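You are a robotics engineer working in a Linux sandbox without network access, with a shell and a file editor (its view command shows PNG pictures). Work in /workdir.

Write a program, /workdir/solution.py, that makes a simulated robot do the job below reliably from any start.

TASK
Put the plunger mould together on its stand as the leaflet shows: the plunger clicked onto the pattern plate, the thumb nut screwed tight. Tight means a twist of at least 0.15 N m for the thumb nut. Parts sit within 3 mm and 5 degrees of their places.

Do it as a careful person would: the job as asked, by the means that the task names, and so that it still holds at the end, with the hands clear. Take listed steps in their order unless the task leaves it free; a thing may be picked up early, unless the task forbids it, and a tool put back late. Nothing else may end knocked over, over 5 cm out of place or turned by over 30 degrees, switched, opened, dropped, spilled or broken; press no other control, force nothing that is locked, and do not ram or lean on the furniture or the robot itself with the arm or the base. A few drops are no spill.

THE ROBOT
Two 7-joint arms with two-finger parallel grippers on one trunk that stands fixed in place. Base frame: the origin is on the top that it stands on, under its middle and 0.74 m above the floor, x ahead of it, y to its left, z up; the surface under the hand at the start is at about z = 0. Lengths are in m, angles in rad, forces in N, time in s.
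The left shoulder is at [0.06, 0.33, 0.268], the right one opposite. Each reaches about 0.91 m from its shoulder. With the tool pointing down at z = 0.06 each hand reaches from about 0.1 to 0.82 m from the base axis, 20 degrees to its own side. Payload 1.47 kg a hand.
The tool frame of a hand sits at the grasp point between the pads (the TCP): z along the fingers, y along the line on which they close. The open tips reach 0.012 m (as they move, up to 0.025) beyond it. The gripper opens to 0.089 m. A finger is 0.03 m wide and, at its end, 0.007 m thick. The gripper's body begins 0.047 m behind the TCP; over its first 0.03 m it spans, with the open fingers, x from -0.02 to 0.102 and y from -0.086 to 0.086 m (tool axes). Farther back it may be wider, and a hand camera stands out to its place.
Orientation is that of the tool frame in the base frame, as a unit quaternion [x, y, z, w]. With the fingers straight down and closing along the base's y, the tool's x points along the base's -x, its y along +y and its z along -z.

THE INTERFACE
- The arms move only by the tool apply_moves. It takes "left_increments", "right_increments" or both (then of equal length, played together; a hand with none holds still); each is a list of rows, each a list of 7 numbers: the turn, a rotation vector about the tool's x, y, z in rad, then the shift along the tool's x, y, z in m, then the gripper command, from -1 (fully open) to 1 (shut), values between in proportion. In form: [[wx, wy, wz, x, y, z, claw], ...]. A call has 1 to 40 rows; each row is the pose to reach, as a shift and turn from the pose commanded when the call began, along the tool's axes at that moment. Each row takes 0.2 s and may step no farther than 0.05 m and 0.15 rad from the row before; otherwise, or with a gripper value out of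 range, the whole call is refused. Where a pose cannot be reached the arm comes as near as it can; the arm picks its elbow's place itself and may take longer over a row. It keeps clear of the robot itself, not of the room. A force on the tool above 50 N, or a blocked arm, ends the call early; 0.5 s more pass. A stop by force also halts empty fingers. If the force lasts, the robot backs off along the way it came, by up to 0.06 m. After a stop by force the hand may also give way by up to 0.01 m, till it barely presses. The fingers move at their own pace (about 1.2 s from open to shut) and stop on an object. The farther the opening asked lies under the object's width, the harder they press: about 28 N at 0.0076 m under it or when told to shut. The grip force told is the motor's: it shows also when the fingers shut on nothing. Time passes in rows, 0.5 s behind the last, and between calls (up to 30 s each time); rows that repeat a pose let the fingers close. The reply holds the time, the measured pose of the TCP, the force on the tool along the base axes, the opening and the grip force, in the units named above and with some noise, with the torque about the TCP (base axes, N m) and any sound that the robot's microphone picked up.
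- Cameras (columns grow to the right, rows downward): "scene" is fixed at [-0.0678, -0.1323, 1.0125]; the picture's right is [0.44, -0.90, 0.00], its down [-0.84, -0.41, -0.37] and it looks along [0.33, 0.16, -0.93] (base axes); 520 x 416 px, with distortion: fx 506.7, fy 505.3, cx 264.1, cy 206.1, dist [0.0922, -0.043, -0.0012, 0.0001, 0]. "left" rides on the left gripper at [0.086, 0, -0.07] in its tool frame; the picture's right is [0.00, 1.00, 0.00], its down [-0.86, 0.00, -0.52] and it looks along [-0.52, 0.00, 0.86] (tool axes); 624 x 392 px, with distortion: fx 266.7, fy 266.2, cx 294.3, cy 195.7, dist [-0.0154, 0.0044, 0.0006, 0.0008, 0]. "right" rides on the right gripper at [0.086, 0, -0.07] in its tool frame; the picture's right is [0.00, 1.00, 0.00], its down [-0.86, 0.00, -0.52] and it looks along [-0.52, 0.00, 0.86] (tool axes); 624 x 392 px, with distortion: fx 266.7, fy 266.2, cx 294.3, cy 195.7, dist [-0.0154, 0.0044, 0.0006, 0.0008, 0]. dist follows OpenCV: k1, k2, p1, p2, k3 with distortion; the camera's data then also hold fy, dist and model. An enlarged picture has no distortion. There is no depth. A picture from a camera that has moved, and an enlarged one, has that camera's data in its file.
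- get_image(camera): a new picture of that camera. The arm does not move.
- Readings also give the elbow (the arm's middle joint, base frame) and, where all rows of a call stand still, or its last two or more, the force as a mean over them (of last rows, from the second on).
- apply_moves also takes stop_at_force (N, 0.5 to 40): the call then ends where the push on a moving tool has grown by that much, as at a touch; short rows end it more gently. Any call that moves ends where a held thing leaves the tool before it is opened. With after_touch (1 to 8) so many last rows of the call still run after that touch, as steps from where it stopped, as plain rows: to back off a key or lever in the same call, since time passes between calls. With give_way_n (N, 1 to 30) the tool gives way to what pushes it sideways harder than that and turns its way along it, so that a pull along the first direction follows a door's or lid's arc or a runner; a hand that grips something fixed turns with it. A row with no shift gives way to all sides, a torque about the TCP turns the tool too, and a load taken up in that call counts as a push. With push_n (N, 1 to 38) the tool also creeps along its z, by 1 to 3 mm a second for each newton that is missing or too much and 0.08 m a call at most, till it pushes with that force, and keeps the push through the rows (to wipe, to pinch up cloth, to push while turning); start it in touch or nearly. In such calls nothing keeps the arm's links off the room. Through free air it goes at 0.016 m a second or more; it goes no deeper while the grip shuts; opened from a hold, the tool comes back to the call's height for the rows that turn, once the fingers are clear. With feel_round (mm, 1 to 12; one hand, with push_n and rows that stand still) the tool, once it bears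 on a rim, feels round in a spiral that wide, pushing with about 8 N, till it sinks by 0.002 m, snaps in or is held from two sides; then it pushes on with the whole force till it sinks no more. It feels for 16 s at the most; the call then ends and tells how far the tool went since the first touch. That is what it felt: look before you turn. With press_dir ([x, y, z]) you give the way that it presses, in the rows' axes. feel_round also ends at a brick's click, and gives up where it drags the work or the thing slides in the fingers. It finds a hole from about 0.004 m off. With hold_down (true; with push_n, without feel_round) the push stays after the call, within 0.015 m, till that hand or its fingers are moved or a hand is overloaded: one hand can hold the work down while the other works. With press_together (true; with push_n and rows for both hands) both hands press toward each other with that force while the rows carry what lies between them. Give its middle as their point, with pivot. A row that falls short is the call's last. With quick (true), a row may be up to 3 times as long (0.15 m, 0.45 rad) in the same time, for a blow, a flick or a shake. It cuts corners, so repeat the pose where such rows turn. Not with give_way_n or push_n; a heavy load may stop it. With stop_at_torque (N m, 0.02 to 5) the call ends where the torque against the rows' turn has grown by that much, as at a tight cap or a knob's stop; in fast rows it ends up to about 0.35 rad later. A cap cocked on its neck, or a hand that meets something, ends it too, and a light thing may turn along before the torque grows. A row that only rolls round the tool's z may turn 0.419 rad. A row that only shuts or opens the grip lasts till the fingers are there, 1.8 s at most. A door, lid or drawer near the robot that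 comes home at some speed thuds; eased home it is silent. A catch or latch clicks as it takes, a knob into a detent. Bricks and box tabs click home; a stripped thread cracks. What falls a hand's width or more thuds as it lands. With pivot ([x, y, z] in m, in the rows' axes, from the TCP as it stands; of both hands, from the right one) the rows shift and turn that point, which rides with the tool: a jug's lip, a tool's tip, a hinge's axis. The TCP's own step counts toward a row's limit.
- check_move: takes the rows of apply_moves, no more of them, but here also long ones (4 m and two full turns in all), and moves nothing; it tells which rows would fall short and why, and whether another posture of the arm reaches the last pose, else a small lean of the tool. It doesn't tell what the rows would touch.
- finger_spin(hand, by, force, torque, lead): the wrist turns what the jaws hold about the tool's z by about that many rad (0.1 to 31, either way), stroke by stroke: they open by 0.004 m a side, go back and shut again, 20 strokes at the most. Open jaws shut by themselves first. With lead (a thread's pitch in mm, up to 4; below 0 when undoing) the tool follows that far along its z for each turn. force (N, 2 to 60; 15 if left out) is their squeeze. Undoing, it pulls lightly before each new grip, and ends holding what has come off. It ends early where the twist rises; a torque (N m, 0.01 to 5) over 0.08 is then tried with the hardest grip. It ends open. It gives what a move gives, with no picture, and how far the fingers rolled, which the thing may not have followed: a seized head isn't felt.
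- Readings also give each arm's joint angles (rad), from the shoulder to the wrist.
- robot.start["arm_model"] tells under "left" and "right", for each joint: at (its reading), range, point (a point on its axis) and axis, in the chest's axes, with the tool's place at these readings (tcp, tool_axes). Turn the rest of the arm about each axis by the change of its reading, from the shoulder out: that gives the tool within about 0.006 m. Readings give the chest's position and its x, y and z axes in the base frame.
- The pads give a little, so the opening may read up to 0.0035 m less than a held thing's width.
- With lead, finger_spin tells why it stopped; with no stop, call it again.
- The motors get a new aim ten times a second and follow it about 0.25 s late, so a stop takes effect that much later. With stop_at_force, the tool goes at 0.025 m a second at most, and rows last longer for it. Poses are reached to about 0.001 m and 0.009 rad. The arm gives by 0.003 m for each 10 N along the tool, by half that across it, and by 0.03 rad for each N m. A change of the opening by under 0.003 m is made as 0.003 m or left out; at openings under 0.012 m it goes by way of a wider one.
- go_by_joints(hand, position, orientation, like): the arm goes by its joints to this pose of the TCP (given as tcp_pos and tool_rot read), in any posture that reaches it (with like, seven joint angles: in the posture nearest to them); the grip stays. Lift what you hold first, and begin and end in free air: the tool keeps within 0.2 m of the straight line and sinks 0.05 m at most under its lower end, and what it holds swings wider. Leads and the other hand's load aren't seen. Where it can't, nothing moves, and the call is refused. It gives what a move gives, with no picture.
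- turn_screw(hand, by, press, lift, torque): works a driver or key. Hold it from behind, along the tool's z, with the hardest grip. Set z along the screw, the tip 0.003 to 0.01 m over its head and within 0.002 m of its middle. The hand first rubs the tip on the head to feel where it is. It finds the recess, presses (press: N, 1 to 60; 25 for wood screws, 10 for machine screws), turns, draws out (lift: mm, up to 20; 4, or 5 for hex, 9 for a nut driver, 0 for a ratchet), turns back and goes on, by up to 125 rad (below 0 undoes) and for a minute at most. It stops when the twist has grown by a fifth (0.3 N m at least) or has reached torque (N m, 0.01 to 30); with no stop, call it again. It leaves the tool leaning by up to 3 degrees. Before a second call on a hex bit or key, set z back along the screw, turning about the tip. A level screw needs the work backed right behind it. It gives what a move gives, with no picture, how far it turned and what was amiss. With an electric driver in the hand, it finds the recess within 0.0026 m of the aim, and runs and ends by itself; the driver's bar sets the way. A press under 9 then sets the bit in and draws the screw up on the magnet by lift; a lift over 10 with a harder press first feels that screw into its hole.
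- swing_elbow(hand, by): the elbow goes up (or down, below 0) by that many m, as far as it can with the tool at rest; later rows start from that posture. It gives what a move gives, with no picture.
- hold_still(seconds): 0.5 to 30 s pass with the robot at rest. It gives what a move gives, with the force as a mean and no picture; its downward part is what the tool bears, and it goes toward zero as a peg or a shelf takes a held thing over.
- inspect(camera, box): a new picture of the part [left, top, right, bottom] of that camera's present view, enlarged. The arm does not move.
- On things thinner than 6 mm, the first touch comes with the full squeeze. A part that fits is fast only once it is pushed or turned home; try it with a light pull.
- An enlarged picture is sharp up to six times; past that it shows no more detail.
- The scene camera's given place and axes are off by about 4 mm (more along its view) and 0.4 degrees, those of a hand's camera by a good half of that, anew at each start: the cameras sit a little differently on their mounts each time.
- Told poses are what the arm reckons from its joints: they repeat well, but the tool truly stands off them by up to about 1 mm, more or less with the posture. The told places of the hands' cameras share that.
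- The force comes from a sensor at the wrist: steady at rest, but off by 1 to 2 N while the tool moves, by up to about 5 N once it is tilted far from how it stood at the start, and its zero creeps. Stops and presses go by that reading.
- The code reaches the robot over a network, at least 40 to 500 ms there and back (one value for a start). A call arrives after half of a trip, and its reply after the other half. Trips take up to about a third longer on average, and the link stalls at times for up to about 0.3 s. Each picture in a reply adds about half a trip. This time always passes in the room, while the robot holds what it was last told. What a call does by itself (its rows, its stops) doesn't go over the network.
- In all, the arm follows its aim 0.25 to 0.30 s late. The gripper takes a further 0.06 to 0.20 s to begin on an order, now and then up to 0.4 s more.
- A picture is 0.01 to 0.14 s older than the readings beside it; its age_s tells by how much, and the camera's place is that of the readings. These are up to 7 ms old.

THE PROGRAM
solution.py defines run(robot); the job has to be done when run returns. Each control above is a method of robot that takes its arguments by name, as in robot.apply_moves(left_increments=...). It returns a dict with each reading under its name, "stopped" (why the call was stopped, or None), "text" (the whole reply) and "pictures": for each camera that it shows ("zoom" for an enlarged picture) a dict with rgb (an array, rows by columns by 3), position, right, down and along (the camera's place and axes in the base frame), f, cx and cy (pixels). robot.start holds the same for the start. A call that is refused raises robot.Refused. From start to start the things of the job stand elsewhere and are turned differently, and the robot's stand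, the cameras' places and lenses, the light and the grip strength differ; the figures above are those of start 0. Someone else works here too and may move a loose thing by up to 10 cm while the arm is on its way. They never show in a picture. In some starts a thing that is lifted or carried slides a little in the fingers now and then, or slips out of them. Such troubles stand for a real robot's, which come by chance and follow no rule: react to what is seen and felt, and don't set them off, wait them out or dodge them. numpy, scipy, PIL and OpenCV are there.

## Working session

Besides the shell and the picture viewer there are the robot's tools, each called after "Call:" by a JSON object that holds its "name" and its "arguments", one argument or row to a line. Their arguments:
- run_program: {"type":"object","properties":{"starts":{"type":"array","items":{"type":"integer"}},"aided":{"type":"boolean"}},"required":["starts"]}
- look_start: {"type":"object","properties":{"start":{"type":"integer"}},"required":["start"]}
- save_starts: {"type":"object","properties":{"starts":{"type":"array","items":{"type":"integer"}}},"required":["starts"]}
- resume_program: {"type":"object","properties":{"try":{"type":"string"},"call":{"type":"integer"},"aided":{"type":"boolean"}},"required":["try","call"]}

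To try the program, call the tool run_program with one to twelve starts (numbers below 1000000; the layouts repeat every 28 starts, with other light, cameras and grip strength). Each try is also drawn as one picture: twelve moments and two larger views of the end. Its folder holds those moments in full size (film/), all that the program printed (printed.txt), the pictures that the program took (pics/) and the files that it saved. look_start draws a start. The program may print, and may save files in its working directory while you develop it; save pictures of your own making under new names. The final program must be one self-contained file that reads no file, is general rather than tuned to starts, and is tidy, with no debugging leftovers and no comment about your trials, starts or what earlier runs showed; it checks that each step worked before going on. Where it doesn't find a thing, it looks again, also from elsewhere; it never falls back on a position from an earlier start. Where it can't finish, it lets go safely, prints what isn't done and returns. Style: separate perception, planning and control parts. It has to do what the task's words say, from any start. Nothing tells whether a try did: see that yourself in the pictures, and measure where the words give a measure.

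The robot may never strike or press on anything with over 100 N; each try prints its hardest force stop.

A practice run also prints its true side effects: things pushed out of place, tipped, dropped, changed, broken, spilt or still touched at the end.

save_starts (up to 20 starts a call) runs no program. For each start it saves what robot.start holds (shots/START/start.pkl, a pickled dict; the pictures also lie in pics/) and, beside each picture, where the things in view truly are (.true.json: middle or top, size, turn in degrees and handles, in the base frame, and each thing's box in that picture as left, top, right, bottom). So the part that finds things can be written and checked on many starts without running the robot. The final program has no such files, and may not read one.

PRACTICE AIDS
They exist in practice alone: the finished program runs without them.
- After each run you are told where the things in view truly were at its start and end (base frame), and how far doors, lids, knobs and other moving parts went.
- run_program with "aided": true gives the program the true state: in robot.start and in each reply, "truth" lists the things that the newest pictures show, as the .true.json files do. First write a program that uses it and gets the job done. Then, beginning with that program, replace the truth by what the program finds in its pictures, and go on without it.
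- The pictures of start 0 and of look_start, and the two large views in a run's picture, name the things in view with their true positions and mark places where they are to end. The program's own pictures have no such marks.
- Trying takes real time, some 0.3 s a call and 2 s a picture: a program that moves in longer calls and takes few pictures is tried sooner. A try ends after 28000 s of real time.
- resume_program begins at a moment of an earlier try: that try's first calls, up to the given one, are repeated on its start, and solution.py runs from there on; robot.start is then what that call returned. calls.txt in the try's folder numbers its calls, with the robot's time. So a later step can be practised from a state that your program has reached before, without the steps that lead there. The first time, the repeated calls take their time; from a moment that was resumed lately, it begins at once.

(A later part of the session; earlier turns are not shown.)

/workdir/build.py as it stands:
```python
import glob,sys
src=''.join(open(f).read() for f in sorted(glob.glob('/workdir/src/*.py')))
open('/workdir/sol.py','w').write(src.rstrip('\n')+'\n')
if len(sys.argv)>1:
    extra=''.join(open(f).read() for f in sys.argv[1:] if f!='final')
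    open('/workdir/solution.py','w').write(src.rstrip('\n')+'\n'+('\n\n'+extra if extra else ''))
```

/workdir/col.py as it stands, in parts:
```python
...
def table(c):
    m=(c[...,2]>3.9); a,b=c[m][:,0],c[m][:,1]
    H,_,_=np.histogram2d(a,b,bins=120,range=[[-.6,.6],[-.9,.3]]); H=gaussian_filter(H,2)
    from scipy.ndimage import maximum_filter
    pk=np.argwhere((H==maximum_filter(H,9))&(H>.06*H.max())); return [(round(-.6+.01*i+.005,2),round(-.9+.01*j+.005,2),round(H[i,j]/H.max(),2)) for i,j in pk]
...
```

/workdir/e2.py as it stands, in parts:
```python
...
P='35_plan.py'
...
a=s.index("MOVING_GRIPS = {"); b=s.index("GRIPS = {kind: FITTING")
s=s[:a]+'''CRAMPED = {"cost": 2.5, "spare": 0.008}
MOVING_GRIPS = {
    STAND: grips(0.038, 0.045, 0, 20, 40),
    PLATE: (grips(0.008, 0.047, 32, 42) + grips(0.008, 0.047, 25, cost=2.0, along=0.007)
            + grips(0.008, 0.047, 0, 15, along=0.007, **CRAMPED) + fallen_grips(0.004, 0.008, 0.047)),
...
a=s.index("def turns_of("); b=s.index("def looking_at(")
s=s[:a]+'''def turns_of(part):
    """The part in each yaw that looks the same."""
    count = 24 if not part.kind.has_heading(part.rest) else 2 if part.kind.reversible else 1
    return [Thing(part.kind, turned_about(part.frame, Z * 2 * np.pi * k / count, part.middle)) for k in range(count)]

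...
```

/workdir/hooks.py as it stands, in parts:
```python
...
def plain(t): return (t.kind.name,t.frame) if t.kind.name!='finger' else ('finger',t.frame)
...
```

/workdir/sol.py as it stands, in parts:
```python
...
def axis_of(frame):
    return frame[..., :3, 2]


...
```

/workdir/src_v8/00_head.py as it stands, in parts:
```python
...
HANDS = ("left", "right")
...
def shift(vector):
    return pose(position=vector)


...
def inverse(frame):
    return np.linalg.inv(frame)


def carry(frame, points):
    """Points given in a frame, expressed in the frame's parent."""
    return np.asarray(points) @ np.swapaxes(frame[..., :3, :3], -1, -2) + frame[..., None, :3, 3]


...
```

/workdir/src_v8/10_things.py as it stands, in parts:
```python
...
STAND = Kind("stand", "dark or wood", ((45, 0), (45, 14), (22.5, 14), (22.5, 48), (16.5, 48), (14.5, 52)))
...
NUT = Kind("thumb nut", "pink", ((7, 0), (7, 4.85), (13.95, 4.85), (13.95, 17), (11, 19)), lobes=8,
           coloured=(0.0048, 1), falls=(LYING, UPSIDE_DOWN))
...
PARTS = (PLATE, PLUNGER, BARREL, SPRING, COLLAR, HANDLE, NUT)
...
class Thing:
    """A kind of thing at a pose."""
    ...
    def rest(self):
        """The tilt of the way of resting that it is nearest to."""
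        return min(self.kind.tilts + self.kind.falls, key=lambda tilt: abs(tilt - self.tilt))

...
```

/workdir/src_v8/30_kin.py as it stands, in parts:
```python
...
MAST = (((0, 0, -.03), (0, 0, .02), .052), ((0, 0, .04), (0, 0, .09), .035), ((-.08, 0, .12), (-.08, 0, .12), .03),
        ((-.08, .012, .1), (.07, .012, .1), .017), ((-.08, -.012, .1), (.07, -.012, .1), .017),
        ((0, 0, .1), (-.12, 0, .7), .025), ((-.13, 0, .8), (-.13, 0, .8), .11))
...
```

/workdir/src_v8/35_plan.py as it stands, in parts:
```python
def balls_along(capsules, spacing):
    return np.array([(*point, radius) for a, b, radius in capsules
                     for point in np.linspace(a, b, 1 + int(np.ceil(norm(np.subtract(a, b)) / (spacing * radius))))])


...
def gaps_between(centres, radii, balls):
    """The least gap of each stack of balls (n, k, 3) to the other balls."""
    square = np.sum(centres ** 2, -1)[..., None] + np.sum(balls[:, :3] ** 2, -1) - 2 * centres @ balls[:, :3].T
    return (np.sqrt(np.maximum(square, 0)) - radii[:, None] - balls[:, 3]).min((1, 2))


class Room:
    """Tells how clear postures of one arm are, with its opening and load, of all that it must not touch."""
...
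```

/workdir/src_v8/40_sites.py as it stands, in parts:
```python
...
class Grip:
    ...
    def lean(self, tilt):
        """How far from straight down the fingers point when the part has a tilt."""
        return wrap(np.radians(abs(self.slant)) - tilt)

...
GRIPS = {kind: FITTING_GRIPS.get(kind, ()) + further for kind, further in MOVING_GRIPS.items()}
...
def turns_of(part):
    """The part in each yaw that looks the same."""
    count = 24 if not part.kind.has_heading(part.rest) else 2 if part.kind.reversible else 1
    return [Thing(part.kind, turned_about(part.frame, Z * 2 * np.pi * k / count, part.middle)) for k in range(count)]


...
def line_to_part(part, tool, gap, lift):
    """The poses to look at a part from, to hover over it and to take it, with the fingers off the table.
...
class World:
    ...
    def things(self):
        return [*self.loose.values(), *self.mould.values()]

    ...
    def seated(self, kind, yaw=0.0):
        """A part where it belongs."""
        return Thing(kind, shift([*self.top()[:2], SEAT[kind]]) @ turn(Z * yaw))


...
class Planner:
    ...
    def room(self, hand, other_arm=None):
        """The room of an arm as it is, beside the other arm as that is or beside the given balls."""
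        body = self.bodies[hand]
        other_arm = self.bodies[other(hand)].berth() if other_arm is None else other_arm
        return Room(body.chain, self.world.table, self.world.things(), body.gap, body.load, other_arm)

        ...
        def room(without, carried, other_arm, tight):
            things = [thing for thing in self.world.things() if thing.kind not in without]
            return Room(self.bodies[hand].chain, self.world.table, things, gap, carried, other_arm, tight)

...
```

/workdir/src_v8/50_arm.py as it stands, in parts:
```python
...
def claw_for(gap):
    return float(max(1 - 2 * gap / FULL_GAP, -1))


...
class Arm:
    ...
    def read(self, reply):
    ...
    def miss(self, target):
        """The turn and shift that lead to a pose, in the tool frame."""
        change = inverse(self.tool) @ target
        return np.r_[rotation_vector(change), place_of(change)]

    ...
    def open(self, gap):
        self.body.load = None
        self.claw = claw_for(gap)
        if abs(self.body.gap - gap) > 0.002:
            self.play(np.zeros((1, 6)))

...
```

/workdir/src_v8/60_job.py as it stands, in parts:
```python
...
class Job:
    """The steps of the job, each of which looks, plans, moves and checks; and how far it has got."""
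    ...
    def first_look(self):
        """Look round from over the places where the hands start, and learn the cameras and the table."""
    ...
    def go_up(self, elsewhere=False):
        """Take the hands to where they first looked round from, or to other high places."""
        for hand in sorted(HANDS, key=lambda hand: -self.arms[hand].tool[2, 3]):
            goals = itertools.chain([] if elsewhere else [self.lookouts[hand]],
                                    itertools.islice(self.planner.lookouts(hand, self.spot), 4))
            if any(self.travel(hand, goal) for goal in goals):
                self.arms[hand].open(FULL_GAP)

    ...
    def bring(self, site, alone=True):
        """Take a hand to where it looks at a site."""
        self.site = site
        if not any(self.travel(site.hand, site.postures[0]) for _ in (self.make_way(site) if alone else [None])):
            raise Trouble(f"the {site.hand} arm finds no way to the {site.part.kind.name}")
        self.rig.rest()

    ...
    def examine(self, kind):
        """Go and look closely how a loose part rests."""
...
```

```bash
cd /workdir; grep -h "short" runs/*/log.txt | grep -v TROUBLE | cut -c1-420 | tail -12; grep -ln check_move *.py | head; sed -n 1,60p src/10_things.py; grep -n "class Table" -A45 src/*.py | cut -d- -f3- | head -70; awk '$1>225 && $1<264' runs/059_start225/calls.txt | tr '\n' ';'
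```

```text
[460 791] l apply 2  p [171.9 328.6  34.4] F [0.2 0.3 0.3] T [ 1. -5.  0.] g 26.9 left hand out of reach, approached as far as the arm can: row 1 (row 1: the arm would meet the robot's body; short by 0.015 m and 0.0 rad)
[461 792] l apply 2  p [171.9 328.6  34.4] F [0.  0.3 0.4] T [ 1. -8.  0.] g 26.9 left hand out of reach, approached as far as the arm can: row 1 (row 1: the arm would meet the robot's body; short by 0.015 m and 0.0 rad)
[462 793] l apply 2  p [171.9 328.6  34.4] F [0.2 0.5 0.5] T [-1. -7.  2.] g 26.9 left hand out of reach, approached as far as the arm can: row 1 (row 1: the arm would meet the robot's body; short by 0.015 m and 0.0 rad)
[242 446] l apply 2  p [171.5 328.4  34.3] F [0.  1.1 0.2] T [-11.  -4.  12.] g 27.2 left hand out of reach, approached as far as the arm can: row 1 (row 1: the arm would meet the robot's body; short by 0.015 m and 0.0 rad) Q [1.689, -0.833, -1.864, 2.648, -0.628, 1.487, -2.491] [] [1.344, -0.227, 0.134, 2.332, 0.024, 1.035, -0.089]
[243 447] l apply 2  p [171.6 328.2  34.3] F [-0.2  1.1 -0.1] T [-12.  -2.  12.] g 27.2 left hand out of reach, approached as far as the arm can: row 1 (row 1: the arm would meet the robot's body; short by 0.015 m and 0.0 rad) Q [1.689, -0.833, -1.864, 2.648, -0.628, 1.487, -2.491] [] [1.344, -0.227, 0.134, 2.332, 0.024, 1.035, -0.089]
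[244 448] l apply 2  p [171.6 328.2  34.3] F [-0.1  1.1 -0.1] T [-13.  -3.  12.] g 27.2 left hand out of reach, approached as far as the arm can: row 1 (row 1: the arm would meet the robot's body; short by 0.015 m and 0.0 rad) Q [1.689, -0.833, -1.864, 2.648, -0.628, 1.487, -2.491] [] [1.344, -0.227, 0.134, 2.332, 0.024, 1.035, -0.089]
[245 449] l apply 2  p [171.6 328.2  34.3] F [-0.2  1.1  0.1] T [-13.  -5.  12.] g 27.2 left hand out of reach, approached as far as the arm can: row 1 (row 1: the arm would meet the robot's body; short by 0.015 m and 0.0 rad) Q [1.689, -0.833, -1.864, 2.648, -0.628, 1.487, -2.491] [] [1.344, -0.227, 0.134, 2.332, 0.024, 1.035, -0.089]
[246 450] l apply 2  p [171.6 328.2  34.3] F [-0.1  1.   0.2] T [-11.  -6.  10.] g 27.2 left hand out of reach, approached as far as the arm can: row 1 (row 1: the arm would meet the robot's body; short by 0.015 m and 0.0 rad) Q [1.689, -0.833, -1.864, 2.648, -0.628, 1.487, -2.491] [] [1.344, -0.227, 0.134, 2.332, 0.024, 1.035, -0.089]
[247 451] l apply 2  p [171.6 328.2  34.3] F [-0.2  1.1  0. ] T [-12.  -4.  13.] g 27.2 left hand out of reach, approached as far as the arm can: row 1 (row 1: the arm would meet the robot's body; short by 0.015 m and 0.0 rad) Q [1.689, -0.833, -1.864, 2.648, -0.628, 1.487, -2.491] [] [1.344, -0.227, 0.134, 2.332, 0.024, 1.035, -0.089]
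[248 452] l apply 2  p [171.6 328.2  34.3] F [0.  0.9 0.1] T [-11.  -3.  10.] g 27.2 left hand out of reach, approached as far as the arm can: row 1 (row 1: the arm would meet the robot's body; short by 0.015 m and 0.0 rad) Q [1.689, -0.833, -1.864, 2.648, -0.628, 1.487, -2.491] [] [1.344, -0.227, 0.134, 2.332, 0.024, 1.035, -0.089]
[249 453] l apply 2  p [171.6 328.2  34.3] F [-0.1  1.1 -0.1] T [-13.  -3.  13.] g 27.2 left hand out of reach, approached as far as the arm can: row 1 (row 1: the arm would meet the robot's body; short by 0.015 m and 0.0 rad) Q [1.689, -0.833, -1.864, 2.648, -0.628, 1.487, -2.491] [] [1.344, -0.227, 0.134, 2.332, 0.024, 1.035, -0.089]
[250 454] l apply 2  p [171.6 328.2  34.3] F [-0.1  1.1 -0.1] T [-12.  -2.  12.] g 27.2 left hand out of reach, approached as far as the arm can: row 1 (row 1: the arm would meet the robot's body; short by 0.015 m and 0.0 rad) Q [1.689, -0.833, -1.864, 2.648, -0.628, 1.487, -2.491] [] [1.344, -0.227, 0.134, 2.332, 0.024, 1.035, -0.089]
probe.py
probe2.py


# =============================================================================
# The things: each has its origin in the middle of its underside, z along its axis
# =============================================================================

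UPRIGHT, LYING, UPSIDE_DOWN = 0.0, np.pi / 2, np.pi
SQUARE = ((1, 1), (-1, 1), (-1, -1), (1, -1))
LOBE_DEPTH = 0.001


@dataclass(frozen=True, eq=False)
class Kind:
    """A body of revolution, or a bar or block if it has sides."""
    name: str
    colour: str
    outline_mm: tuple               # (radius, height) from the bottom up
    tilts: tuple = (UPRIGHT,)       # the leans of its axis in which it can rest
    sides: tuple = ()               # half length and half width
    hole_mm: float = 0              # half the width of the hole in its top
    blunt_mm: tuple = ()            # corners of the outline that show no edge, nor does the wall above them
    lobes: int = 0                  # round its widest part
    coloured: tuple = (0, 1)        # the heights between which it has its colour
    falls: tuple = ()               # further leans in which it may rest after a fall
    reversible: bool = False        # its two ends are alike

    @property
    def outline(self):
        return np.array(self.outline_mm) / 1000

    @property
    def height(self):
        return self.outline[-1, 1]

    @property
    def radius(self):
        return self.outline[:, 0].max()

    def ring(self, radius, height):
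        """The corners of its cross-section at a corner of the outline."""
        if self.sides:
            return np.array([(x * self.sides[0], y * self.sides[1], height) for x, y in SQUARE])
        points = circle(radius, height, int(np.clip(radius * 6000, 24, 96)))
        if self.lobes and radius == self.radius:
            angles = np.arctan2(points[:, 1:2], points[:, :1])
            points[:, :2] *= 1 - LOBE_DEPTH / radius * np.sin(self.lobes / 2 * angles) ** 2
        return points

    def holes(self):
        half = self.hole_mm / 1000
        square = np.array([(x * half, y * half, self.height) for x, y in SQUARE])
        return [square if self.sides else circle(half, self.height, 32)] if half else []

    def pieces(self, heights=(0, 1)):
        """Clouds of points whose convex hulls make up the body."""
        if self.sides:
            return [np.r_[self.ring(0, 0), self.ring(0, self.height)]]
        return [np.r_[circle(*low, 20), circle(*high, 20)] for low, high in itertools.pairwise(self.outline)
                if heights[0] <= low[1] < high[1] <= heights[1]]

src/20_see.py:154:class Table:
    """The table's edges (outward normal, distance, whether a wall stands there) and the leaflet's easel."""
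    edges: tuple
    easel: np.ndarray
    wall_berth: float = 0.015       # how far an arm keeps from the walls

    def beyond(self, points):
        """How far points lie beyond the nearest edge; below zero on the table."""
        return np.max([points @ normal - distance for normal, distance, _ in self.edges], 0)

    def has_room_for(self, point):
        return self.beyond(point) < 0 and self.easel_distance(point) > 0.002

    def easel_corners(self, above=0.0):
        """The corners of the easel, or of its part above a height."""
        profile = np.vstack([EASEL[0] + (EASEL[1] - EASEL[0]) * above / EASEL[1, 1], EASEL[1:]])
        corners = [(back, side * EASEL_WIDTH / 2, height) for back, height in profile for side in (-1, 1)]
        return carry(self.easel, corners)

    def easel_distance(self, points):
        local = (points - place_of(self.easel)) @ self.easel[:3, :3]
        normals = unit(np.diff(EASEL, axis=0)[:, ::-1] * (-1, 1))
        outside = np.max(local[..., ::2] @ normals.T - np.sum(EASEL[:-1] * normals, 1), -1)
        beside = np.abs(local[..., 1]) - EASEL_WIDTH / 2
        return np.where((outside > 0) & (beside > 0), np.hypot(outside, beside), np.maximum(outside, beside))


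def find_table(views):
    """The table's rectangle, which of its edges have a wall, and the easel on it."""
    x, y = np.meshgrid(np.arange(-0.8, 1.3, CELL), np.arange(-1.2, 1.2, CELL))
    ground = np.stack([x, y, 0 * x], -1)
    top = np.any([view.shows("table", ground) for view in views], 0)
    solid = cv2.morphologyEx(top.view(np.uint8), cv2.MORPH_OPEN, np.ones((7, 7), np.uint8))
    count, labels, stats, _ = cv2.connectedComponentsWithStats(solid)
    if count < 2:
        raise Trouble("the table is not in view")
    cells = ground[labels == 1 + np.argmax(stats[1:, cv2.CC_STAT_AREA])]
    angle = np.radians(cv2.minAreaRect(cells[:, :2].astype(np.float32))[2])
    edges = []
    for quarter in range(4):
        normal, along = heading(angle + quarter * np.pi / 2), heading(angle + (quarter + 1) * np.pi / 2)
        distance = np.quantile(cells @ normal, 0.998)
        strip = (np.linspace((cells @ along).min(), (cells @ along).max(), 80)[:, None, None] * along
                 + (distance + np.linspace(0.03, 0.15, 8))[:, None] * normal)
        open_room = sum(view.shows(name, strip).sum() for view in views for name in ("floor", "green"))
        wall = sum(view.shows("grey", strip).sum() for view in views)
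226 419.2 s go_by_joints;227 421.2 s go_by_joints;228 423.2 s go_by_joints;229 425.0 s go_by_joints;230 426.8 s go_by_joints;231 428.9 s apply_moves;232 429.9 s go_by_joints;233 430.0 s get_image;234 432.8 s go_by_joints;235 432.9 s get_image;236 435.7 s go_by_joints;237 435.9 s get_image;238 438.6 s go_by_joints;239 438.8 s get_image;240 440.1 s go_by_joints;241 440.3 s get_image;242 443.0 s go_by_joints;243 443.1 s get_image;244 445.9 s go_by_joints;245 446.0 s get_image;246 447.9 s go_by_joints;247 449.7 s go_by_joints;248 449.9 s get_image;249 454.5 s go_by_joints;250 456.0 s go_by_joints;251 457.3 s go_by_joints;252 460.3 s go_by_joints;253 462.6 s go_by_joints;254 463.7 s go_by_joints;255 464.8 s hold_still;256 465.0 s inspect;257 477.9 s apply_moves;258 479.2 s go_by_joints;259 480.3 s hold_still;260 480.5 s inspect;261 482.7 s apply_moves;262 484.0 s apply_moves;263 486.9 s go_by_joints;
```

```bash
cd /workdir; cat > x225.py <<'E'

def setup(robot):
    base=pickle.load(open('/workdir/shots/225/start.pkl','rb')) if False else pickle.loads(BASE)
    now=robot.start
    class R:
        Refused=robot.Refused
        start={**base,**{k:v for k,v in now.items() if k not in('pictures',)}}
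        def __getattr__(s,n): return getattr(robot,n)
    job=Job(R()); job.rig.rest()
    lr=Job.look_round; Job.look_round=lambda s,elsewhere:None
    job.first_look(); Job.look_round=lr
    w=job.world
    say('loose',[(k.name,(t.middle*1000).round()) for k,t in w.loose.items()])
    for k in PARTS:
        if k is not NUT: w.loose.pop(k,None)
    w.mould={STAND:Thing(STAND,shift([.1615,-.1235,0]))}
    for k in PARTS:
        if k is not NUT: w.mould[k]=w.seated(k,np.radians(-41+90))
    job.stand_settled=job.clicked=True
    w.loose[NUT]=Thing(NUT,shift([.065,-.055,0]))
    job.examine(NUT)
    return job
E
cat > x225b.py <<'E'
def _run(robot):
    job=setup(robot); w=job.world; P=job.planner; nut=w.loose[NUT]
    say('nut',nut.middle*1000)
    pickle.dump(dict(table=(w.table.edges,w.table.easel),loose=[plain(t) for t in w.loose.values()],mould=[plain(t) for t in w.mould.values()],
        joints={h:a.body.joints for h,a in job.arms.items()}),open('world.pkl','wb'))
    out=[]
    for hand in HANDS:
        picks=P.picks(nut,[(hand,g) for g in GRIPS[NUT]],squeeze=True)
        if not picks: continue
        arm=job.arms[hand]
        for _,site in picks:
            try: job.bring(site); break
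            except Trouble: pass
        for gi,g in enumerate(GRIPS[NUT]):
            if abs(g.lean(0))>=1.1: continue
            load=g.load(nut); room=Room(arm.body.chain,w.table,[t for t in w.things() if t.kind is not NUT],g.opening)
            for yi,part in enumerate(turns_of(nut)):
                look,hover,bottom=line_to_part(part,part.frame@inverse(load.frame),g.width,0.04)
                tb=room.tool_balls; c=carry(bottom,tb[:,:3])
                mg=gaps_between(c[None],tb[:,3],balls_along(MAST,0.9))[0]
                aside=np.hypot(c[:,:1]-room.posts[:,0],c[:,1:2]-room.posts[:,1])-room.posts[:,2]
                tg=(np.hypot(np.maximum(aside,0),np.maximum(c[:,2:]-room.posts[:,3],0)).min(1)-tb[:,3]).min()
                if mg<-0.006 or tg<-0.004: continue
                rows=[[*map(float,arm.miss(t)),claw_for(g.opening)] for t in (shift(Z*.12)@hover,hover,bottom)]
                try: txt=robot.check_move(**{hand+'_increments':rows})['text']
                except robot.Refused as e: txt='REF '+str(e)
                out.append(dict(hand=hand,gi=gi,yi=yi,bottom=bottom,hover=hover,gap=g.opening,mg=mg,tg=tg,txt=txt))
        job.go_up()
    pickle.dump(out,open('checks.pkl','wb')); say(len(out))
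E
python - <<'E'
import pickle,numpy as np
s=pickle.load(open('shots/225/start.pkl','rb'))
print(s.keys())
s['pictures']={h:{**s['pictures'][h],'rgb':None} for h in('left','right')}
print(s['pictures']['left'])
E
grep -n "class Picture" -A22 src/20_see.py
```

```text
dict_keys(['stopped', 'text', 't', 'left_tcp_pos', 'left_tool_rot', 'left_ft_force', 'left_wrist_torque', 'left_finger_gap', 'left_grip_force', 'left_joint angles', 'left_elbow', 'right_tcp_pos', 'right_tool_rot', 'right_ft_force', 'right_wrist_torque', 'right_finger_gap', 'right_grip_force', 'right_joint angles', 'right_elbow', 'chest position', 'chest axes', 'pictures', 'arm_model'])
{'position': array([0.3769, 0.0058, 0.4193]), 'right': array([-8.0e-04,  1.0e+00, -2.5e-03]), 'down': array([0.8551, 0.002 , 0.5186]), 'along': array([ 0.5186, -0.0018, -0.8551]), 'f': 266.7, 'cx': 294.3, 'cy': 195.7, 'fy': 266.2, 'dist': array([-0.0154,  0.0044,  0.0006,  0.0008,  0.    ]), 'model': 'radial', 'age_s': 0.11, 'rgb': None}
16:class Picture:
17-    """A picture with its lens, taken by a camera at a pose."""
18-
19-    def __init__(self, data, camera):
20-        self.rgb = data["rgb"]
21-        self.height, self.width = self.rgb.shape[:2]
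22-        self.position, self.axes = place_of(camera), camera[:3, :3].T
23-        self.focal = np.array([data["f"], data.get("fy", data["f"])])
24-        self.centre = np.array([data["cx"], data["cy"]])
25-        self.distortion = np.array(data.get("dist", np.zeros(5)), float)
26-
27-    def depth(self, points):
28-        return (points - self.position) @ self.axes[2]
29-
30-    def project(self, points):
31-        """Pixels (column, row) of points; those beside or behind the camera come out far off."""
32-        local = (points - self.position) @ self.axes.T
33-        xy = np.clip(local[..., :2] / np.maximum(local[..., 2:], 1e-3), -8, 8)
34-        k1, k2, p1, p2, k3 = self.distortion
35-        x, y = np.moveaxis(np.clip(xy, -1.5, 1.5), -1, 0)
36-        r2 = x * x + y * y
37-        bend = r2 * (k1 + r2 * (k2 + r2 * k3))
38-        extra = np.stack([x * bend + 2 * p1 * x * y + p2 * (r2 + 2 * x * x),
```

```bash
cd /workdir; python - <<'E'
import pickle,numpy as np
s=pickle.load(open('shots/225/start.pkl','rb'))
s['pictures']={h:{**s['pictures'][h],'rgb':None} for h in('left','right')}
open('x225_base.py','w').write("\nBASE="+repr(pickle.dumps(s))+"\n")
t=open('x225.py').read().replace("pickle.load(open('/workdir/shots/225/start.pkl','rb')) if False else pickle.loads(BASE)","pickle.loads(BASE)\n    for p in base['pictures'].values(): p['rgb']=np.zeros((392,624,3),np.uint8)")
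open('x225.py','w').write(t)
E
python build.py hooks.py x225_base.py x225.py x225b.py; python -c "import solution"
```

```text
(no output)
```

Call:
{"name": "resume_program", "arguments": {
  "try": "059_start225",
  "call": 248,
  "aided": false
}}

```text
start 225: the program ran to its end; ended at 489 s after 26 calls; force stops 0; side effects: none; picture: runs/061_start225/film.png
truly, at the start (base frame, m): mould stand middle [0.162, -0.123, 0.026], turned 55.0 degrees; pattern plate middle [0.279, -0.031, 0.01], turned 156.0 degrees; mould barrel middle [0.337, -0.124, 0.037], turned 50.0 degrees; spring collar middle [0.17, -0.236, 0.005], turned 60.0 degrees; cross handle middle [0.238, -0.348, 0.007], turned -108.0 degrees; plunger middle [0.123, 0.141, 0.014], turned 148.0 degrees; thumb nut middle [0.061, -0.137, 0.01], turned -133.0 degrees; leaflet middle [0.564, -0.053, 0.133], turned -96.0 degrees; peg block middle [0.28, -0.26, 0.014], turned -90.0 degrees; sealed corn starch tub middle [0.6, -0.6, 0.064], turned -90.0 degrees
truly, at the end (base frame, m): mould stand middle [0.162, -0.123, 0.026], turned 55.0 degrees; mould barrel middle [0.16, -0.124, 0.051], turned 170.0 degrees; cross handle middle [0.161, -0.124, 0.151], turned -41.0 degrees; plunger middle [0.161, -0.124, 0.115], turned -39.0 degrees; peg block middle [0.28, -0.26, 0.014], turned -90.0 degrees
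[19 473] loose [('peg block', array([ 281., -258.,    6.])), ('pattern plate', array([ 57., -46.,  10.])), ('barrel', array([ 579., -578.,   28.])), ('spring', array([ -30., -326.,    7.]))]
[26 489] Traceback (most recent call last):
  File "solution.py", line 2689, in run
    try: _run(robot)
         ~~~~^^^^^^^
  File "solution.py", line 2727, in _run
    job=setup(robot); w=job.world; P=job.planner; nut=w.loose[NUT]
  File "solution.py", line 2724, in setup
    job.examine(NUT)
    ~~~~~~~~~~~^^^^^
  File "solution.py", line 2163, in examine
    raise Trouble(f"the {kind.name} is not where it seemed to be")
<run_path>.Trouble: the thumb nut is not where it seemed to be

refused 0 calls 26 t 489.1 cpu 10
```

```bash
cd /workdir; cat runs/061_start225/log.txt | cut -c1-200 | tail -14; sed -i 's/^    job.examine(NUT)$//' x225.py; python build.py hooks.py x225_base.py x225.py x225b.py
```

```text
[26 489] TROUBLE the thumb nut is not where it seemed to be
[26 489] Traceback (most recent call last):
  File "solution.py", line 2689, in run
    try: _run(robot)
         ~~~~^^^^^^^
  File "solution.py", line 2727, in _run
    job=setup(robot); w=job.world; P=job.planner; nut=w.loose[NUT]
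  File "solution.py", line 2724, in setup
    job.examine(NUT)
    ~~~~~~~~~~~^^^^^
  File "solution.py", line 2163, in examine
    raise Trouble(f"the {kind.name} is not where it seemed to be")
<run_path>.Trouble: the thumb nut is not where it seemed to be
```

Call:
{"name": "resume_program", "arguments": {
  "try": "059_start225",
  "call": 248,
  "aided": false
}}

```text
start 225: the program ran to its end; ended at 553 s after 169 calls; force stops 0; side effects: none; picture: runs/062_start225/film.png
truly, at the start (base frame, m): mould stand middle [0.162, -0.123, 0.026], turned 55.0 degrees; pattern plate middle [0.279, -0.031, 0.01], turned 156.0 degrees; mould barrel middle [0.337, -0.124, 0.037], turned 50.0 degrees; spring collar middle [0.17, -0.236, 0.005], turned 60.0 degrees; cross handle middle [0.238, -0.348, 0.007], turned -108.0 degrees; plunger middle [0.123, 0.141, 0.014], turned 148.0 degrees; thumb nut middle [0.061, -0.137, 0.01], turned -133.0 degrees; leaflet middle [0.564, -0.053, 0.133], turned -96.0 degrees; peg block middle [0.28, -0.26, 0.014], turned -90.0 degrees; sealed corn starch tub middle [0.6, -0.6, 0.064], turned -90.0 degrees
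truly, at the end (base frame, m): mould stand middle [0.162, -0.123, 0.026], turned 55.0 degrees; mould barrel middle [0.161, -0.124, 0.051], turned 169.0 degrees; coil spring middle [0.162, -0.125, 0.111], turned 158.0 degrees; spring collar middle [0.162, -0.125, 0.138], turned -63.0 degrees; cross handle middle [0.161, -0.124, 0.151], turned -29.0 degrees; plunger middle [0.161, -0.124, 0.115], turned -35.0 degrees; thumb nut middle [0.065, -0.055, 0.01], turned -132.0 degrees; leaflet middle [0.564, -0.053, 0.133], turned -96.0 degrees; peg block middle [0.28, -0.26, 0.014], turned -90.0 degrees
[19 473] loose [('peg block', array([ 281., -258.,    6.])), ('pattern plate', array([ 57., -46.,  10.])), ('barrel', array([ 585., -578.,   28.])), ('spring', array([ -29., -327.,    8.]))]
[19 473] nut [ 65.  -55.    9.5]
[47 553] 122
refused 0 calls 47 t 553.2 cpu 13
```

```bash
cd /workdir; cat > t_225.py <<'E'
import pickle,numpy as np,re
from sol import *
out=pickle.load(open('runs/062_start225/checks.pkl','rb'))
print(out[0]['txt']); print(out[70]['txt'])
for o in out:
    g=GRIPS[NUT][o['gi']]; ax=axis_of(o['bottom']); x=o['bottom'][:3,0]
    t=o['txt'].replace('\n',' | ')
    t=re.sub(r'short by ','',t); t=t.replace("the arm would meet the robot's body","BODY")
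    print(o['hand'][0],o['gi'],g.slant,g.along,g.spare,'x%4.0f'%np.degrees(np.arctan2(x[1],x[0])),'mg %.0f tg %.0f'%(o['mg']*1e3,o['tg']*1e3),t[:150])
E
python t_225.py
```

```text
left hand would fall short: row 2, 3 (row 2: the arm would meet the robot's body; short by 0.03 m and 0.0 rad; no clear posture reaches the last pose from here)
right hand would fall short: row 1, 2, 3 (row 1: the arm would meet the robot's body; short by 0.048 m and 0.925 rad; no clear posture reaches the last pose from here)
l 1 15 0.0 0.016 x-120 mg -3 tg 26 left hand would fall short: row 2, 3 (row 2: BODY; 0.03 m and 0.0 rad; no clear posture reaches the last pose from here)
l 1 15 0.0 0.016 x-105 mg 0 tg 23 left hand would fall short: row 3 (row 3: BODY; 0.034 m and 0.0 rad; no clear posture reaches the last pose from here)
l 1 15 0.0 0.016 x -90 mg 3 tg 25 left hand would fall short: row 3 (row 3: BODY; 0.03 m and 0.0 rad; no clear posture reaches the last pose from here)
l 1 15 0.0 0.016 x -75 mg 7 tg 13 every row is in reach
l 2 -15 0.0 0.016 x  60 mg -5 tg 26 left hand would fall short: row 2, 3 (row 2: BODY; 0.03 m and 0.0 rad; no clear posture reaches the last pose from here)
l 3 30 0.0 0.016 x-120 mg -0 tg 29 left hand would fall short: row 3 (row 3: BODY; 0.04 m and 0.0 rad; no clear posture reaches the last pose from here)
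l 3 30 0.0 0.016 x-105 mg -1 tg 20 left hand would fall short: row 3 (row 3: BODY; 0.032 m and 0.0 rad; no clear posture reaches the last pose from here)
l 3 30 0.0 0.016 x -90 mg 0 tg 5 left hand would fall short: row 3 (row 3: BODY; 0.026 m and 0.0 rad; no clear posture reaches the last pose from here; it does with the tool turned by
l 3 30 0.0 0.016 x  -0 mg -3 tg -3 left hand would fall short: row 3 (row 3: BODY; 0.014 m and 0.0 rad; no clear posture reaches the last pose from here; it does with the tool turned by
l 4 -30 0.0 0.016 x  60 mg -0 tg 29 left hand would fall short: row 3 (row 3: BODY; 0.041 m and 0.0 rad; no clear posture reaches the last pose from here)
l 4 -30 0.0 0.016 x  75 mg -1 tg 20 left hand would fall short: row 3 (row 3: BODY; 0.032 m and 0.0 rad; no clear posture reaches the last pose from here)
l 4 -30 0.0 0.016 x  90 mg -0 tg 5 left hand would fall short: row 3 (row 3: BODY; 0.026 m and 0.0 rad; no clear posture reaches the last pose from here; it does with the tool turned by
l 4 -30 0.0 0.016 x-180 mg -3 tg -3 left hand would fall short: row 3 (row 3: BODY; 0.014 m and 0.0 rad; no clear posture reaches the last pose from here; it does with the tool turned by
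l 5 42 0.0 0.016 x-135 mg -6 tg 41 left hand would fall short: row 2, 3 (row 2: BODY; 0.032 m and 0.0 rad; no clear posture reaches the last pose from here)
l 5 42 0.0 0.016 x-120 mg -0 tg 32 left hand would fall short: row 3 (row 3: BODY; 0.042 m and 0.0 rad; no clear posture reaches the last pose from here)
l 5 42 0.0 0.016 x-105 mg -1 tg 19 left hand would fall short: row 2, 3 (row 2: the arm would meet the other arm; 0.064 m and 0.0 rad; no clear posture reaches the last pose from here)
l 5 42 0.0 0.016 x -90 mg 0 tg 5 left hand would fall short: row 2, 3 (row 2: the arm would meet the other arm; 0.065 m and 0.0 rad; no clear posture reaches the last pose from here; 
l 5 42 0.0 0.016 x  15 mg -1 tg 5 left hand would fall short: row 3 (row 3: BODY; 0.025 m and 0.0 rad; no clear posture reaches the last pose from here; it does with the tool turned by
l 6 -42 0.0 0.016 x  45 mg -6 tg 41 left hand would fall short: row 2, 3 (row 2: BODY; 0.032 m and 0.0 rad; no clear posture reaches the last pose from here)
l 6 -42 0.0 0.016 x  60 mg -0 tg 32 left hand would fall short: row 3 (row 3: BODY; 0.042 m and 0.0 rad; no clear posture reaches the last pose from here)
l 6 -42 0.0 0.016 x  75 mg -1 tg 19 left hand would fall short: row 2, 3 (row 2: the arm would meet the other arm; 0.064 m and 0.0 rad; no clear posture reaches the last pose from here)
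l 6 -42 0.0 0.016 x  90 mg 0 tg 5 left hand would fall short: row 2, 3 (row 2: the arm would meet the other arm; 0.064 m and 0.0 rad; no clear posture reaches the last pose from here; 
l 6 -42 0.0 0.016 x-165 mg -1 tg 5 left hand would fall short: row 3 (row 3: BODY; 0.025 m and 0.0 rad; no clear posture reaches the last pose from here; it does with the tool turned by
l 7 32 0.009 0.016 x-135 mg -3 tg 42 left hand would fall short: row 2, 3 (row 2: BODY; 0.029 m and 0.0 rad; no clear posture reaches the last pose from here)
l 7 32 0.009 0.016 x-120 mg 1 tg 32 left hand would fall short: row 3 (row 3: BODY; 0.036 m and 0.0 rad; no clear posture reaches the last pose from here)
l 7 32 0.009 0.016 x-105 mg 3 tg 19 left hand would fall short: row 3 (row 3: BODY; 0.027 m and 0.0 rad; no clear posture reaches the last pose from here; it does with the tool turned by
l 7 32 0.009 0.016 x -90 mg 7 tg 6 left hand would fall short: row 3 (row 3: BODY; 0.01 m and 0.0 rad; no clear posture reaches the last pose from here; it does with the tool turned by 
l 7 32 0.009 0.016 x  15 mg -3 tg 1 left hand would fall short: row 3 (row 3: BODY; 0.022 m and 0.0 rad; no clear posture reaches the last pose from here; it does with the tool turned by
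l 8 -32 0.009 0.016 x  45 mg -3 tg 42 left hand would fall short: row 2, 3 (row 2: BODY; 0.029 m and 0.0 rad; no clear posture reaches the last pose from here)
l 8 -32 0.009 0.016 x  60 mg 1 tg 32 left hand would fall short: row 3 (row 3: BODY; 0.036 m and 0.0 rad; no clear posture reaches the last pose from here)
l 8 -32 0.009 0.016 x  75 mg 3 tg 19 left hand would fall short: row 3 (row 3: BODY; 0.027 m and 0.0 rad; no clear posture reaches the last pose from here; it does with the tool turned by
l 8 -32 0.009 0.016 x  90 mg 5 tg 6 left hand would fall short: row 3 (row 3: BODY; 0.01 m and 0.0 rad; no clear posture reaches the last pose from here; it does with the tool turned by 
l 8 -32 0.009 0.016 x-165 mg -3 tg 1 left hand would fall short: row 3 (row 3: BODY; 0.022 m and 0.0 rad; no clear posture reaches the last pose from here; it does with the tool turned by
l 10 15 0.006 0.008 x-120 mg 4 tg 31 left hand would fall short: row 3 (row 3: BODY; 0.037 m and 0.0 rad; no clear posture reaches the last pose from here)
l 10 15 0.006 0.008 x-105 mg 6 tg 25 left hand would fall short: row 3 (row 3: BODY; 0.033 m and 0.0 rad; no clear posture reaches the last pose from here)
l 10 15 0.006 0.008 x -90 mg 10 tg 24 left hand would fall short: row 3 (row 3: BODY; 0.028 m and 0.0 rad; no clear posture reaches the last pose from here; it does with the tool turned by
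l 10 15 0.006 0.008 x -75 mg 13 tg 13 every row is in reach
l 12 -55 0.0 0.016 x  45 mg -4 tg 42 left hand would fall short: row 2, 3 (row 2: BODY; 0.029 m and 0.0 rad; no clear posture reaches the last pose from here)
l 12 -55 0.0 0.016 x  60 mg 1 tg 36 left hand would fall short: row 1, 2, 3 (row 1: the arm would meet the other arm; 0.003 m and 0.087 rad; no clear posture reaches the last pose from h
l 12 -55 0.0 0.016 x  75 mg 2 tg 21 left hand would fall short: row 1, 2, 3 (row 1: the arm would meet the other arm; 0.022 m and 0.663 rad; no clear posture reaches the last pose from h
l 12 -55 0.0 0.016 x  90 mg 5 tg 4 left hand would fall short: row 1, 2, 3 (row 1: the arm would meet the other arm; 0.027 m and 0.855 rad; no clear posture reaches the last pose from h
l 12 -55 0.0 0.016 x-165 mg 4 tg 1 left hand would fall short: row 3 (row 3: BODY; 0.017 m and 0.0 rad; no clear posture reaches the last pose from here; it does with the tool turned by
l 12 -55 0.0 0.016 x-150 mg 1 tg 16 left hand would fall short: row 3 (row 3: BODY; 0.031 m and 0.0 rad; no clear posture reaches the last pose from here; it does with the tool turned by
l 12 -55 0.0 0.016 x-135 mg -1 tg 33 left hand would fall short: row 3 (row 3: BODY; 0.044 m and 0.0 rad; no clear posture reaches the last pose from here)
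l 13 -61 0.0 0.016 x  45 mg -4 tg 42 left hand would fall short: row 2, 3 (row 2: the arm would meet the other arm; 0.027 m and 0.0 rad; no clear posture reaches the last pose from here)
l 13 -61 0.0 0.016 x  60 mg 1 tg 35 left hand would fall short: row 1, 2, 3 (row 1: the arm would meet the other arm; 0.01 m and 0.262 rad; no clear posture reaches the last pose from he
l 13 -61 0.0 0.016 x  75 mg 3 tg 22 left hand would fall short: row 1, 2, 3 (row 1: the arm would meet the other arm; 0.029 m and 0.855 rad; no clear posture reaches the last pose from h
l 13 -61 0.0 0.016 x  90 mg 6 tg 5 left hand would fall short: row 1, 2, 3 (row 1: the arm would meet the other arm; 0.031 m and 0.977 rad; no clear posture reaches the last pose from h
l 13 -61 0.0 0.016 x-165 mg 5 tg 1 left hand would fall short: row 3 (row 3: BODY; 0.013 m and 0.0 rad; no clear posture reaches the last pose from here; it does with the tool turned by
l 13 -61 0.0 0.016 x-150 mg 2 tg 17 left hand would fall short: row 3 (row 3: BODY; 0.03 m and 0.0 rad; no clear posture reaches the last pose from here; it does with the tool turned by 
l 13 -61 0.0 0.016 x-135 mg 1 tg 32 left hand would fall short: row 3 (row 3: BODY; 0.045 m and 0.0 rad; no clear posture reaches the last pose from here)
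l 14 35 0.0 0.016 x-135 mg -4 tg 41 left hand would fall short: row 2, 3 (row 2: BODY; 0.03 m and 0.0 rad; no clear posture reaches the last pose from here)
l 14 35 0.0 0.016 x-120 mg 0 tg 32 left hand would fall short: row 3 (row 3: BODY; 0.039 m and 0.0 rad; no clear posture reaches the last pose from here)
l 14 35 0.0 0.016 x-105 mg 1 tg 19 left hand would fall short: row 3 (row 3: BODY; 0.03 m and 0.0 rad; no clear posture reaches the last pose from here)
l 14 35 0.0 0.016 x -90 mg 4 tg 6 left hand would fall short: row 3 (row 3: BODY; 0.021 m and 0.0 rad; no clear posture reaches the last pose from here; it does with the tool turned by
l 14 35 0.0 0.016 x  15 mg -4 tg 1 left hand would fall short: row 3 (row 3: BODY; 0.023 m and 0.0 rad; no clear posture reaches the last pose from here; it does with the tool turned by
l 15 29 0.0 0.016 x-135 mg -4 tg 41 left hand would fall short: row 2, 3 (row 2: BODY; 0.032 m and 0.0 rad; no clear posture reaches the last pose from here)
l 15 29 0.0 0.016 x-120 mg 0 tg 30 left hand would fall short: row 3 (row 3: BODY; 0.038 m and 0.0 rad; no clear posture reaches the last pose from here)
l 15 29 0.0 0.016 x-105 mg 1 tg 19 left hand would fall short: row 3 (row 3: BODY; 0.029 m and 0.0 rad; no clear posture reaches the last pose from here)
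l 15 29 0.0 0.016 x -90 mg 4 tg 6 left hand would fall short: row 3 (row 3: BODY; 0.023 m and 0.0 rad; no clear posture reaches the last pose from here; it does with the tool turned by
l 15 29 0.0 0.016 x  -0 mg 0 tg -4 every row is in reach
r 1 15 0.0 0.016 x-120 mg -3 tg 26 right hand would fall short: row 2, 3 (row 2: BODY; 0.03 m and 0.0 rad; no clear posture reaches the last pose from here)
r 1 15 0.0 0.016 x-105 mg 0 tg 23 right hand would fall short: row 3 (row 3: BODY; 0.034 m and 0.0 rad; no clear posture reaches the last pose from here)
r 1 15 0.0 0.016 x -90 mg 3 tg 25 right hand would fall short: row 3 (row 3: BODY; 0.03 m and 0.0 rad; no clear posture reaches the last pose from here)
r 1 15 0.0 0.016 x -75 mg 7 tg 13 right hand would fall short: row 2, 3 (row 2: BODY; 0.07 m and 0.0 rad; another posture of the arm reaches the last pose)
r 2 -15 0.0 0.016 x  60 mg -5 tg 26 right hand would fall short: row 2, 3 (row 2: BODY; 0.03 m and 0.0 rad; no clear posture reaches the last pose from here)
r 3 30 0.0 0.016 x-120 mg -0 tg 29 right hand would fall short: row 2, 3 (row 2: BODY; 0.028 m and 0.0 rad; no clear posture reaches the last pose from here)
r 3 30 0.0 0.016 x-105 mg -1 tg 20 right hand would fall short: row 2, 3 (row 2: joint 2, 4 at its end (1 is at the shoulder); 0.078 m and 0.0 rad; no clear posture reaches the last pos
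r 3 30 0.0 0.016 x -90 mg 0 tg 5 right hand would fall short: row 2, 3 (row 2: joint 2, 4 at its end (1 is at the shoulder); 0.091 m and 0.0 rad; no clear posture reaches the last pos
r 3 30 0.0 0.016 x  -0 mg -3 tg -3 right hand would fall short: row 1, 2, 3 (row 1: joint 2, 7 at its end (1 is at the shoulder); 0.036 m and 0.855 rad; no clear posture reaches the las
r 4 -30 0.0 0.016 x  60 mg -0 tg 29 right hand would fall short: row 1, 2, 3 (row 1: BODY; 0.048 m and 0.925 rad; no clear posture reaches the last pose from here)
r 4 -30 0.0 0.016 x  75 mg -1 tg 20 right hand would fall short: row 1, 2, 3 (row 1: BODY; 0.04 m and 0.698 rad; no clear posture reaches the last pose from here)
r 4 -30 0.0 0.016 x  90 mg -0 tg 5 right hand would fall short: row 1, 2, 3 (row 1: BODY; 0.023 m and 0.349 rad; no clear posture reaches the last pose from here; it does with the tool 
r 4 -30 0.0 0.016 x-180 mg -3 tg -3 right hand would fall short: row 3 (row 3: BODY; 0.017 m and 0.0 rad; no clear posture reaches the last pose from here; it does with the tool turned b
r 5 42 0.0 0.016 x-135 mg -6 tg 41 right hand would fall short: row 2, 3 (row 2: BODY; 0.032 m and 0.0 rad; no clear posture reaches the last pose from here)
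r 5 42 0.0 0.016 x-120 mg -0 tg 32 right hand would fall short: row 2, 3 (row 2: joint 1, 4 at its end (1 is at the shoulder); 0.106 m and 0.0 rad; no clear posture reaches the last pos
r 5 42 0.0 0.016 x-105 mg -1 tg 19 right hand would fall short: row 1, 2, 3 (row 1: joint 2, 4 at its end (1 is at the shoulder); 0.009 m and 0.14 rad; no clear posture reaches the last
r 5 42 0.0 0.016 x -90 mg 0 tg 5 right hand would fall short: row 1, 2, 3 (row 1: joint 2, 4 at its end (1 is at the shoulder); 0.013 m and 0.192 rad; no clear posture reaches the las
r 5 42 0.0 0.016 x  15 mg -1 tg 5 right hand would fall short: row 1, 2, 3 (row 1: joint 2, 7 at its end (1 is at the shoulder); 0.045 m and 1.169 rad; no clear posture reaches the las
r 6 -42 0.0 0.016 x  45 mg -6 tg 41 right hand would fall short: row 1, 2, 3 (row 1: BODY; 0.065 m and 1.344 rad; no clear posture reaches the last pose from here)
r 6 -42 0.0 0.016 x  60 mg -0 tg 32 right hand would fall short: row 1, 2, 3 (row 1: BODY; 0.059 m and 1.117 rad; no clear posture reaches the last pose from here)
r 6 -42 0.0 0.016 x  75 mg -1 tg 19 right hand would fall short: row 1, 2, 3 (row 1: BODY; 0.052 m and 0.873 rad; no clear posture reaches the last pose from here)
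r 6 -42 0.0 0.016 x  90 mg 0 tg 5 right hand would fall short: row 1, 2, 3 (row 1: BODY; 0.039 m and 0.611 rad; no clear posture reaches the last pose from here; it does with the tool 
r 6 -42 0.0 0.016 x-165 mg -1 tg 5 right hand would fall short: row 3 (row 3: BODY; 0.025 m and 0.0 rad; no clear posture reaches the last pose from here; it does with the tool turned b
r 7 32 0.009 0.016 x-135 mg -3 tg 42 right hand would fall short: row 2, 3 (row 2: BODY; 0.029 m and 0.0 rad; no clear posture reaches the last pose from here)
r 7 32 0.009 0.016 x-120 mg 1 tg 32 right hand would fall short: row 2, 3 (row 2: joint 4 at its end (1 is at the shoulder); 0.058 m and 0.0 rad; no clear posture reaches the last pose f
r 7 32 0.009 0.016 x-105 mg 3 tg 19 right hand would fall short: row 2, 3 (row 2: joint 2, 4 at its end (1 is at the shoulder); 0.1 m and 0.0 rad; no clear posture reaches the last pose 
r 7 32 0.009 0.016 x -90 mg 7 tg 6 right hand would fall short: row 2, 3 (row 2: joint 2, 4 at its end (1 is at the shoulder); 0.115 m and 0.0 rad; no clear posture reaches the last pos
r 7 32 0.009 0.016 x  15 mg -3 tg 1 right hand would fall short: row 1, 2, 3 (row 1: joint 2, 7 at its end (1 is at the shoulder); 0.04 m and 1.082 rad; no clear posture reaches the last
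r 8 -32 0.009 0.016 x  45 mg -3 tg 42 right hand would fall short: row 1, 2, 3 (row 1: BODY; 0.062 m and 1.257 rad; no clear posture reaches the last pose from here)
r 8 -32 0.009 0.016 x  60 mg 1 tg 32 right hand would fall short: row 1, 2, 3 (row 1: BODY; 0.055 m and 1.012 rad; no clear posture reaches the last pose from here)
r 8 -32 0.009 0.016 x  75 mg 3 tg 19 right hand would fall short: row 1, 2, 3 (row 1: BODY; 0.044 m and 0.75 rad; no clear posture reaches the last pose from here)
r 8 -32 0.009 0.016 x  90 mg 5 tg 6 right hand would fall short: row 1, 2, 3 (row 1: BODY; 0.03 m and 0.471 rad; no clear posture reaches the last pose from here; it does with the tool t
r 8 -32 0.009 0.016 x-165 mg -3 tg 1 right hand would fall short: row 3 (row 3: BODY; 0.022 m and 0.0 rad; no clear posture reaches the last pose from here; it does with the tool turned b
r 10 15 0.006 0.008 x-120 mg 4 tg 31 right hand would fall short: row 3 (row 3: BODY; 0.036 m and 0.0 rad; no clear posture reaches the last pose from here)
r 10 15 0.006 0.008 x-105 mg 6 tg 25 right hand would fall short: row 3 (row 3: BODY; 0.033 m and 0.0 rad; no clear posture reaches the last pose from here)
r 10 15 0.006 0.008 x -90 mg 10 tg 24 right hand would fall short: row 3 (row 3: BODY; 0.028 m and 0.0 rad; no clear posture reaches the last pose from here; it does with the tool turned b
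r 10 15 0.006 0.008 x -75 mg 13 tg 13 right hand would fall short: row 2, 3 (row 2: BODY; 0.08 m and 0.0 rad; another posture of the arm reaches the last pose)
r 12 -55 0.0 0.016 x  45 mg -4 tg 42 right hand would fall short: row 1, 2, 3 (row 1: BODY; 0.073 m and 1.431 rad; no clear posture reaches the last pose from here)
r 12 -55 0.0 0.016 x  60 mg 1 tg 36 right hand would fall short: row 1, 2, 3 (row 1: BODY; 0.066 m and 1.204 rad; no clear posture reaches the last pose from here)
r 12 -55 0.0 0.016 x  75 mg 2 tg 21 right hand would fall short: row 1, 2, 3 (row 1: BODY; 0.059 m and 0.995 rad; no clear posture reaches the last pose from here)
r 12 -55 0.0 0.016 x  90 mg 5 tg 4 right hand would fall short: row 1, 2, 3 (row 1: BODY; 0.049 m and 0.733 rad; no clear posture reaches the last pose from here; it does with the tool 
r 12 -55 0.0 0.016 x-165 mg 4 tg 1 right hand would fall short: row 3 (row 3: BODY; 0.017 m and 0.0 rad; no clear posture reaches the last pose from here; it does with the tool turned b
r 12 -55 0.0 0.016 x-150 mg 1 tg 16 right hand would fall short: row 3 (row 3: BODY; 0.031 m and 0.0 rad; no clear posture reaches the last pose from here; it does with the tool turned b
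r 12 -55 0.0 0.016 x-135 mg -1 tg 33 right hand would fall short: row 3 (row 3: BODY; 0.045 m and 0.0 rad; no clear posture reaches the last pose from here)
r 13 -61 0.0 0.016 x  45 mg -4 tg 42 right hand would fall short: row 1, 2, 3 (row 1: BODY; 0.075 m and 1.466 rad; no clear posture reaches the last pose from here)
r 13 -61 0.0 0.016 x  60 mg 1 tg 35 right hand would fall short: row 1, 2, 3 (row 1: BODY; 0.069 m and 1.257 rad; no clear posture reaches the last pose from here)
r 13 -61 0.0 0.016 x  75 mg 3 tg 22 right hand would fall short: row 1, 2, 3 (row 1: BODY; 0.059 m and 0.977 rad; no clear posture reaches the last pose from here)
r 13 -61 0.0 0.016 x  90 mg 6 tg 5 right hand would fall short: row 1, 2, 3 (row 1: BODY; 0.05 m and 0.75 rad; no clear posture reaches the last pose from here; it does with the tool tu
r 13 -61 0.0 0.016 x-165 mg 5 tg 1 right hand would fall short: row 3 (row 3: BODY; 0.013 m and 0.0 rad; no clear posture reaches the last pose from here; it does with the tool turned b
r 13 -61 0.0 0.016 x-150 mg 2 tg 17 right hand would fall short: row 3 (row 3: BODY; 0.031 m and 0.0 rad; no clear posture reaches the last pose from here; it does with the tool turned b
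r 13 -61 0.0 0.016 x-135 mg 1 tg 32 right hand would fall short: row 3 (row 3: BODY; 0.045 m and 0.0 rad; no clear posture reaches the last pose from here)
r 14 35 0.0 0.016 x-135 mg -4 tg 41 right hand would fall short: row 2, 3 (row 2: BODY; 0.03 m and 0.0 rad; no clear posture reaches the last pose from here)
r 14 35 0.0 0.016 x-120 mg 0 tg 32 right hand would fall short: row 2, 3 (row 2: joint 4 at its end (1 is at the shoulder); 0.071 m and 0.0 rad; no clear posture reaches the last pose f
r 14 35 0.0 0.016 x-105 mg 1 tg 19 right hand would fall short: row 2, 3 (row 2: joint 2, 4 at its end (1 is at the shoulder); 0.112 m and 0.0 rad; no clear posture reaches the last pos
r 14 35 0.0 0.016 x -90 mg 4 tg 6 right hand would fall short: row 2, 3 (row 2: joint 2, 4 at its end (1 is at the shoulder); 0.117 m and 0.035 rad; no clear posture reaches the last p
r 14 35 0.0 0.016 x  15 mg -4 tg 1 right hand would fall short: row 1, 2, 3 (row 1: joint 2, 7 at its end (1 is at the shoulder); 0.043 m and 1.1 rad; no clear posture reaches the last 
r 15 29 0.0 0.016 x-135 mg -4 tg 41 right hand would fall short: row 2, 3 (row 2: BODY; 0.031 m and 0.0 rad; no clear posture reaches the last pose from here)
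r 15 29 0.0 0.016 x-120 mg 0 tg 30 right hand would fall short: row 2, 3 (row 2: BODY; 0.027 m and 0.0 rad; no clear posture reaches the last pose from here)
r 15 29 0.0 0.016 x-105 mg 1 tg 19 right hand would fall short: row 2, 3 (row 2: joint 2, 4 at its end (1 is at the shoulder); 0.077 m and 0.0 rad; no clear posture reaches the last pos
r 15 29 0.0 0.016 x -90 mg 4 tg 6 right hand would fall short: row 2, 3 (row 2: joint 2, 4 at its end (1 is at the shoulder); 0.09 m and 0.0 rad; no clear posture reaches the last pose
r 15 29 0.0 0.016 x  -0 mg 0 tg -4 right hand would fall short: row 1, 2, 3 (row 1: joint 2, 7 at its end (1 is at the shoulder); 0.034 m and 0.838 rad; another posture of the arm reach
```

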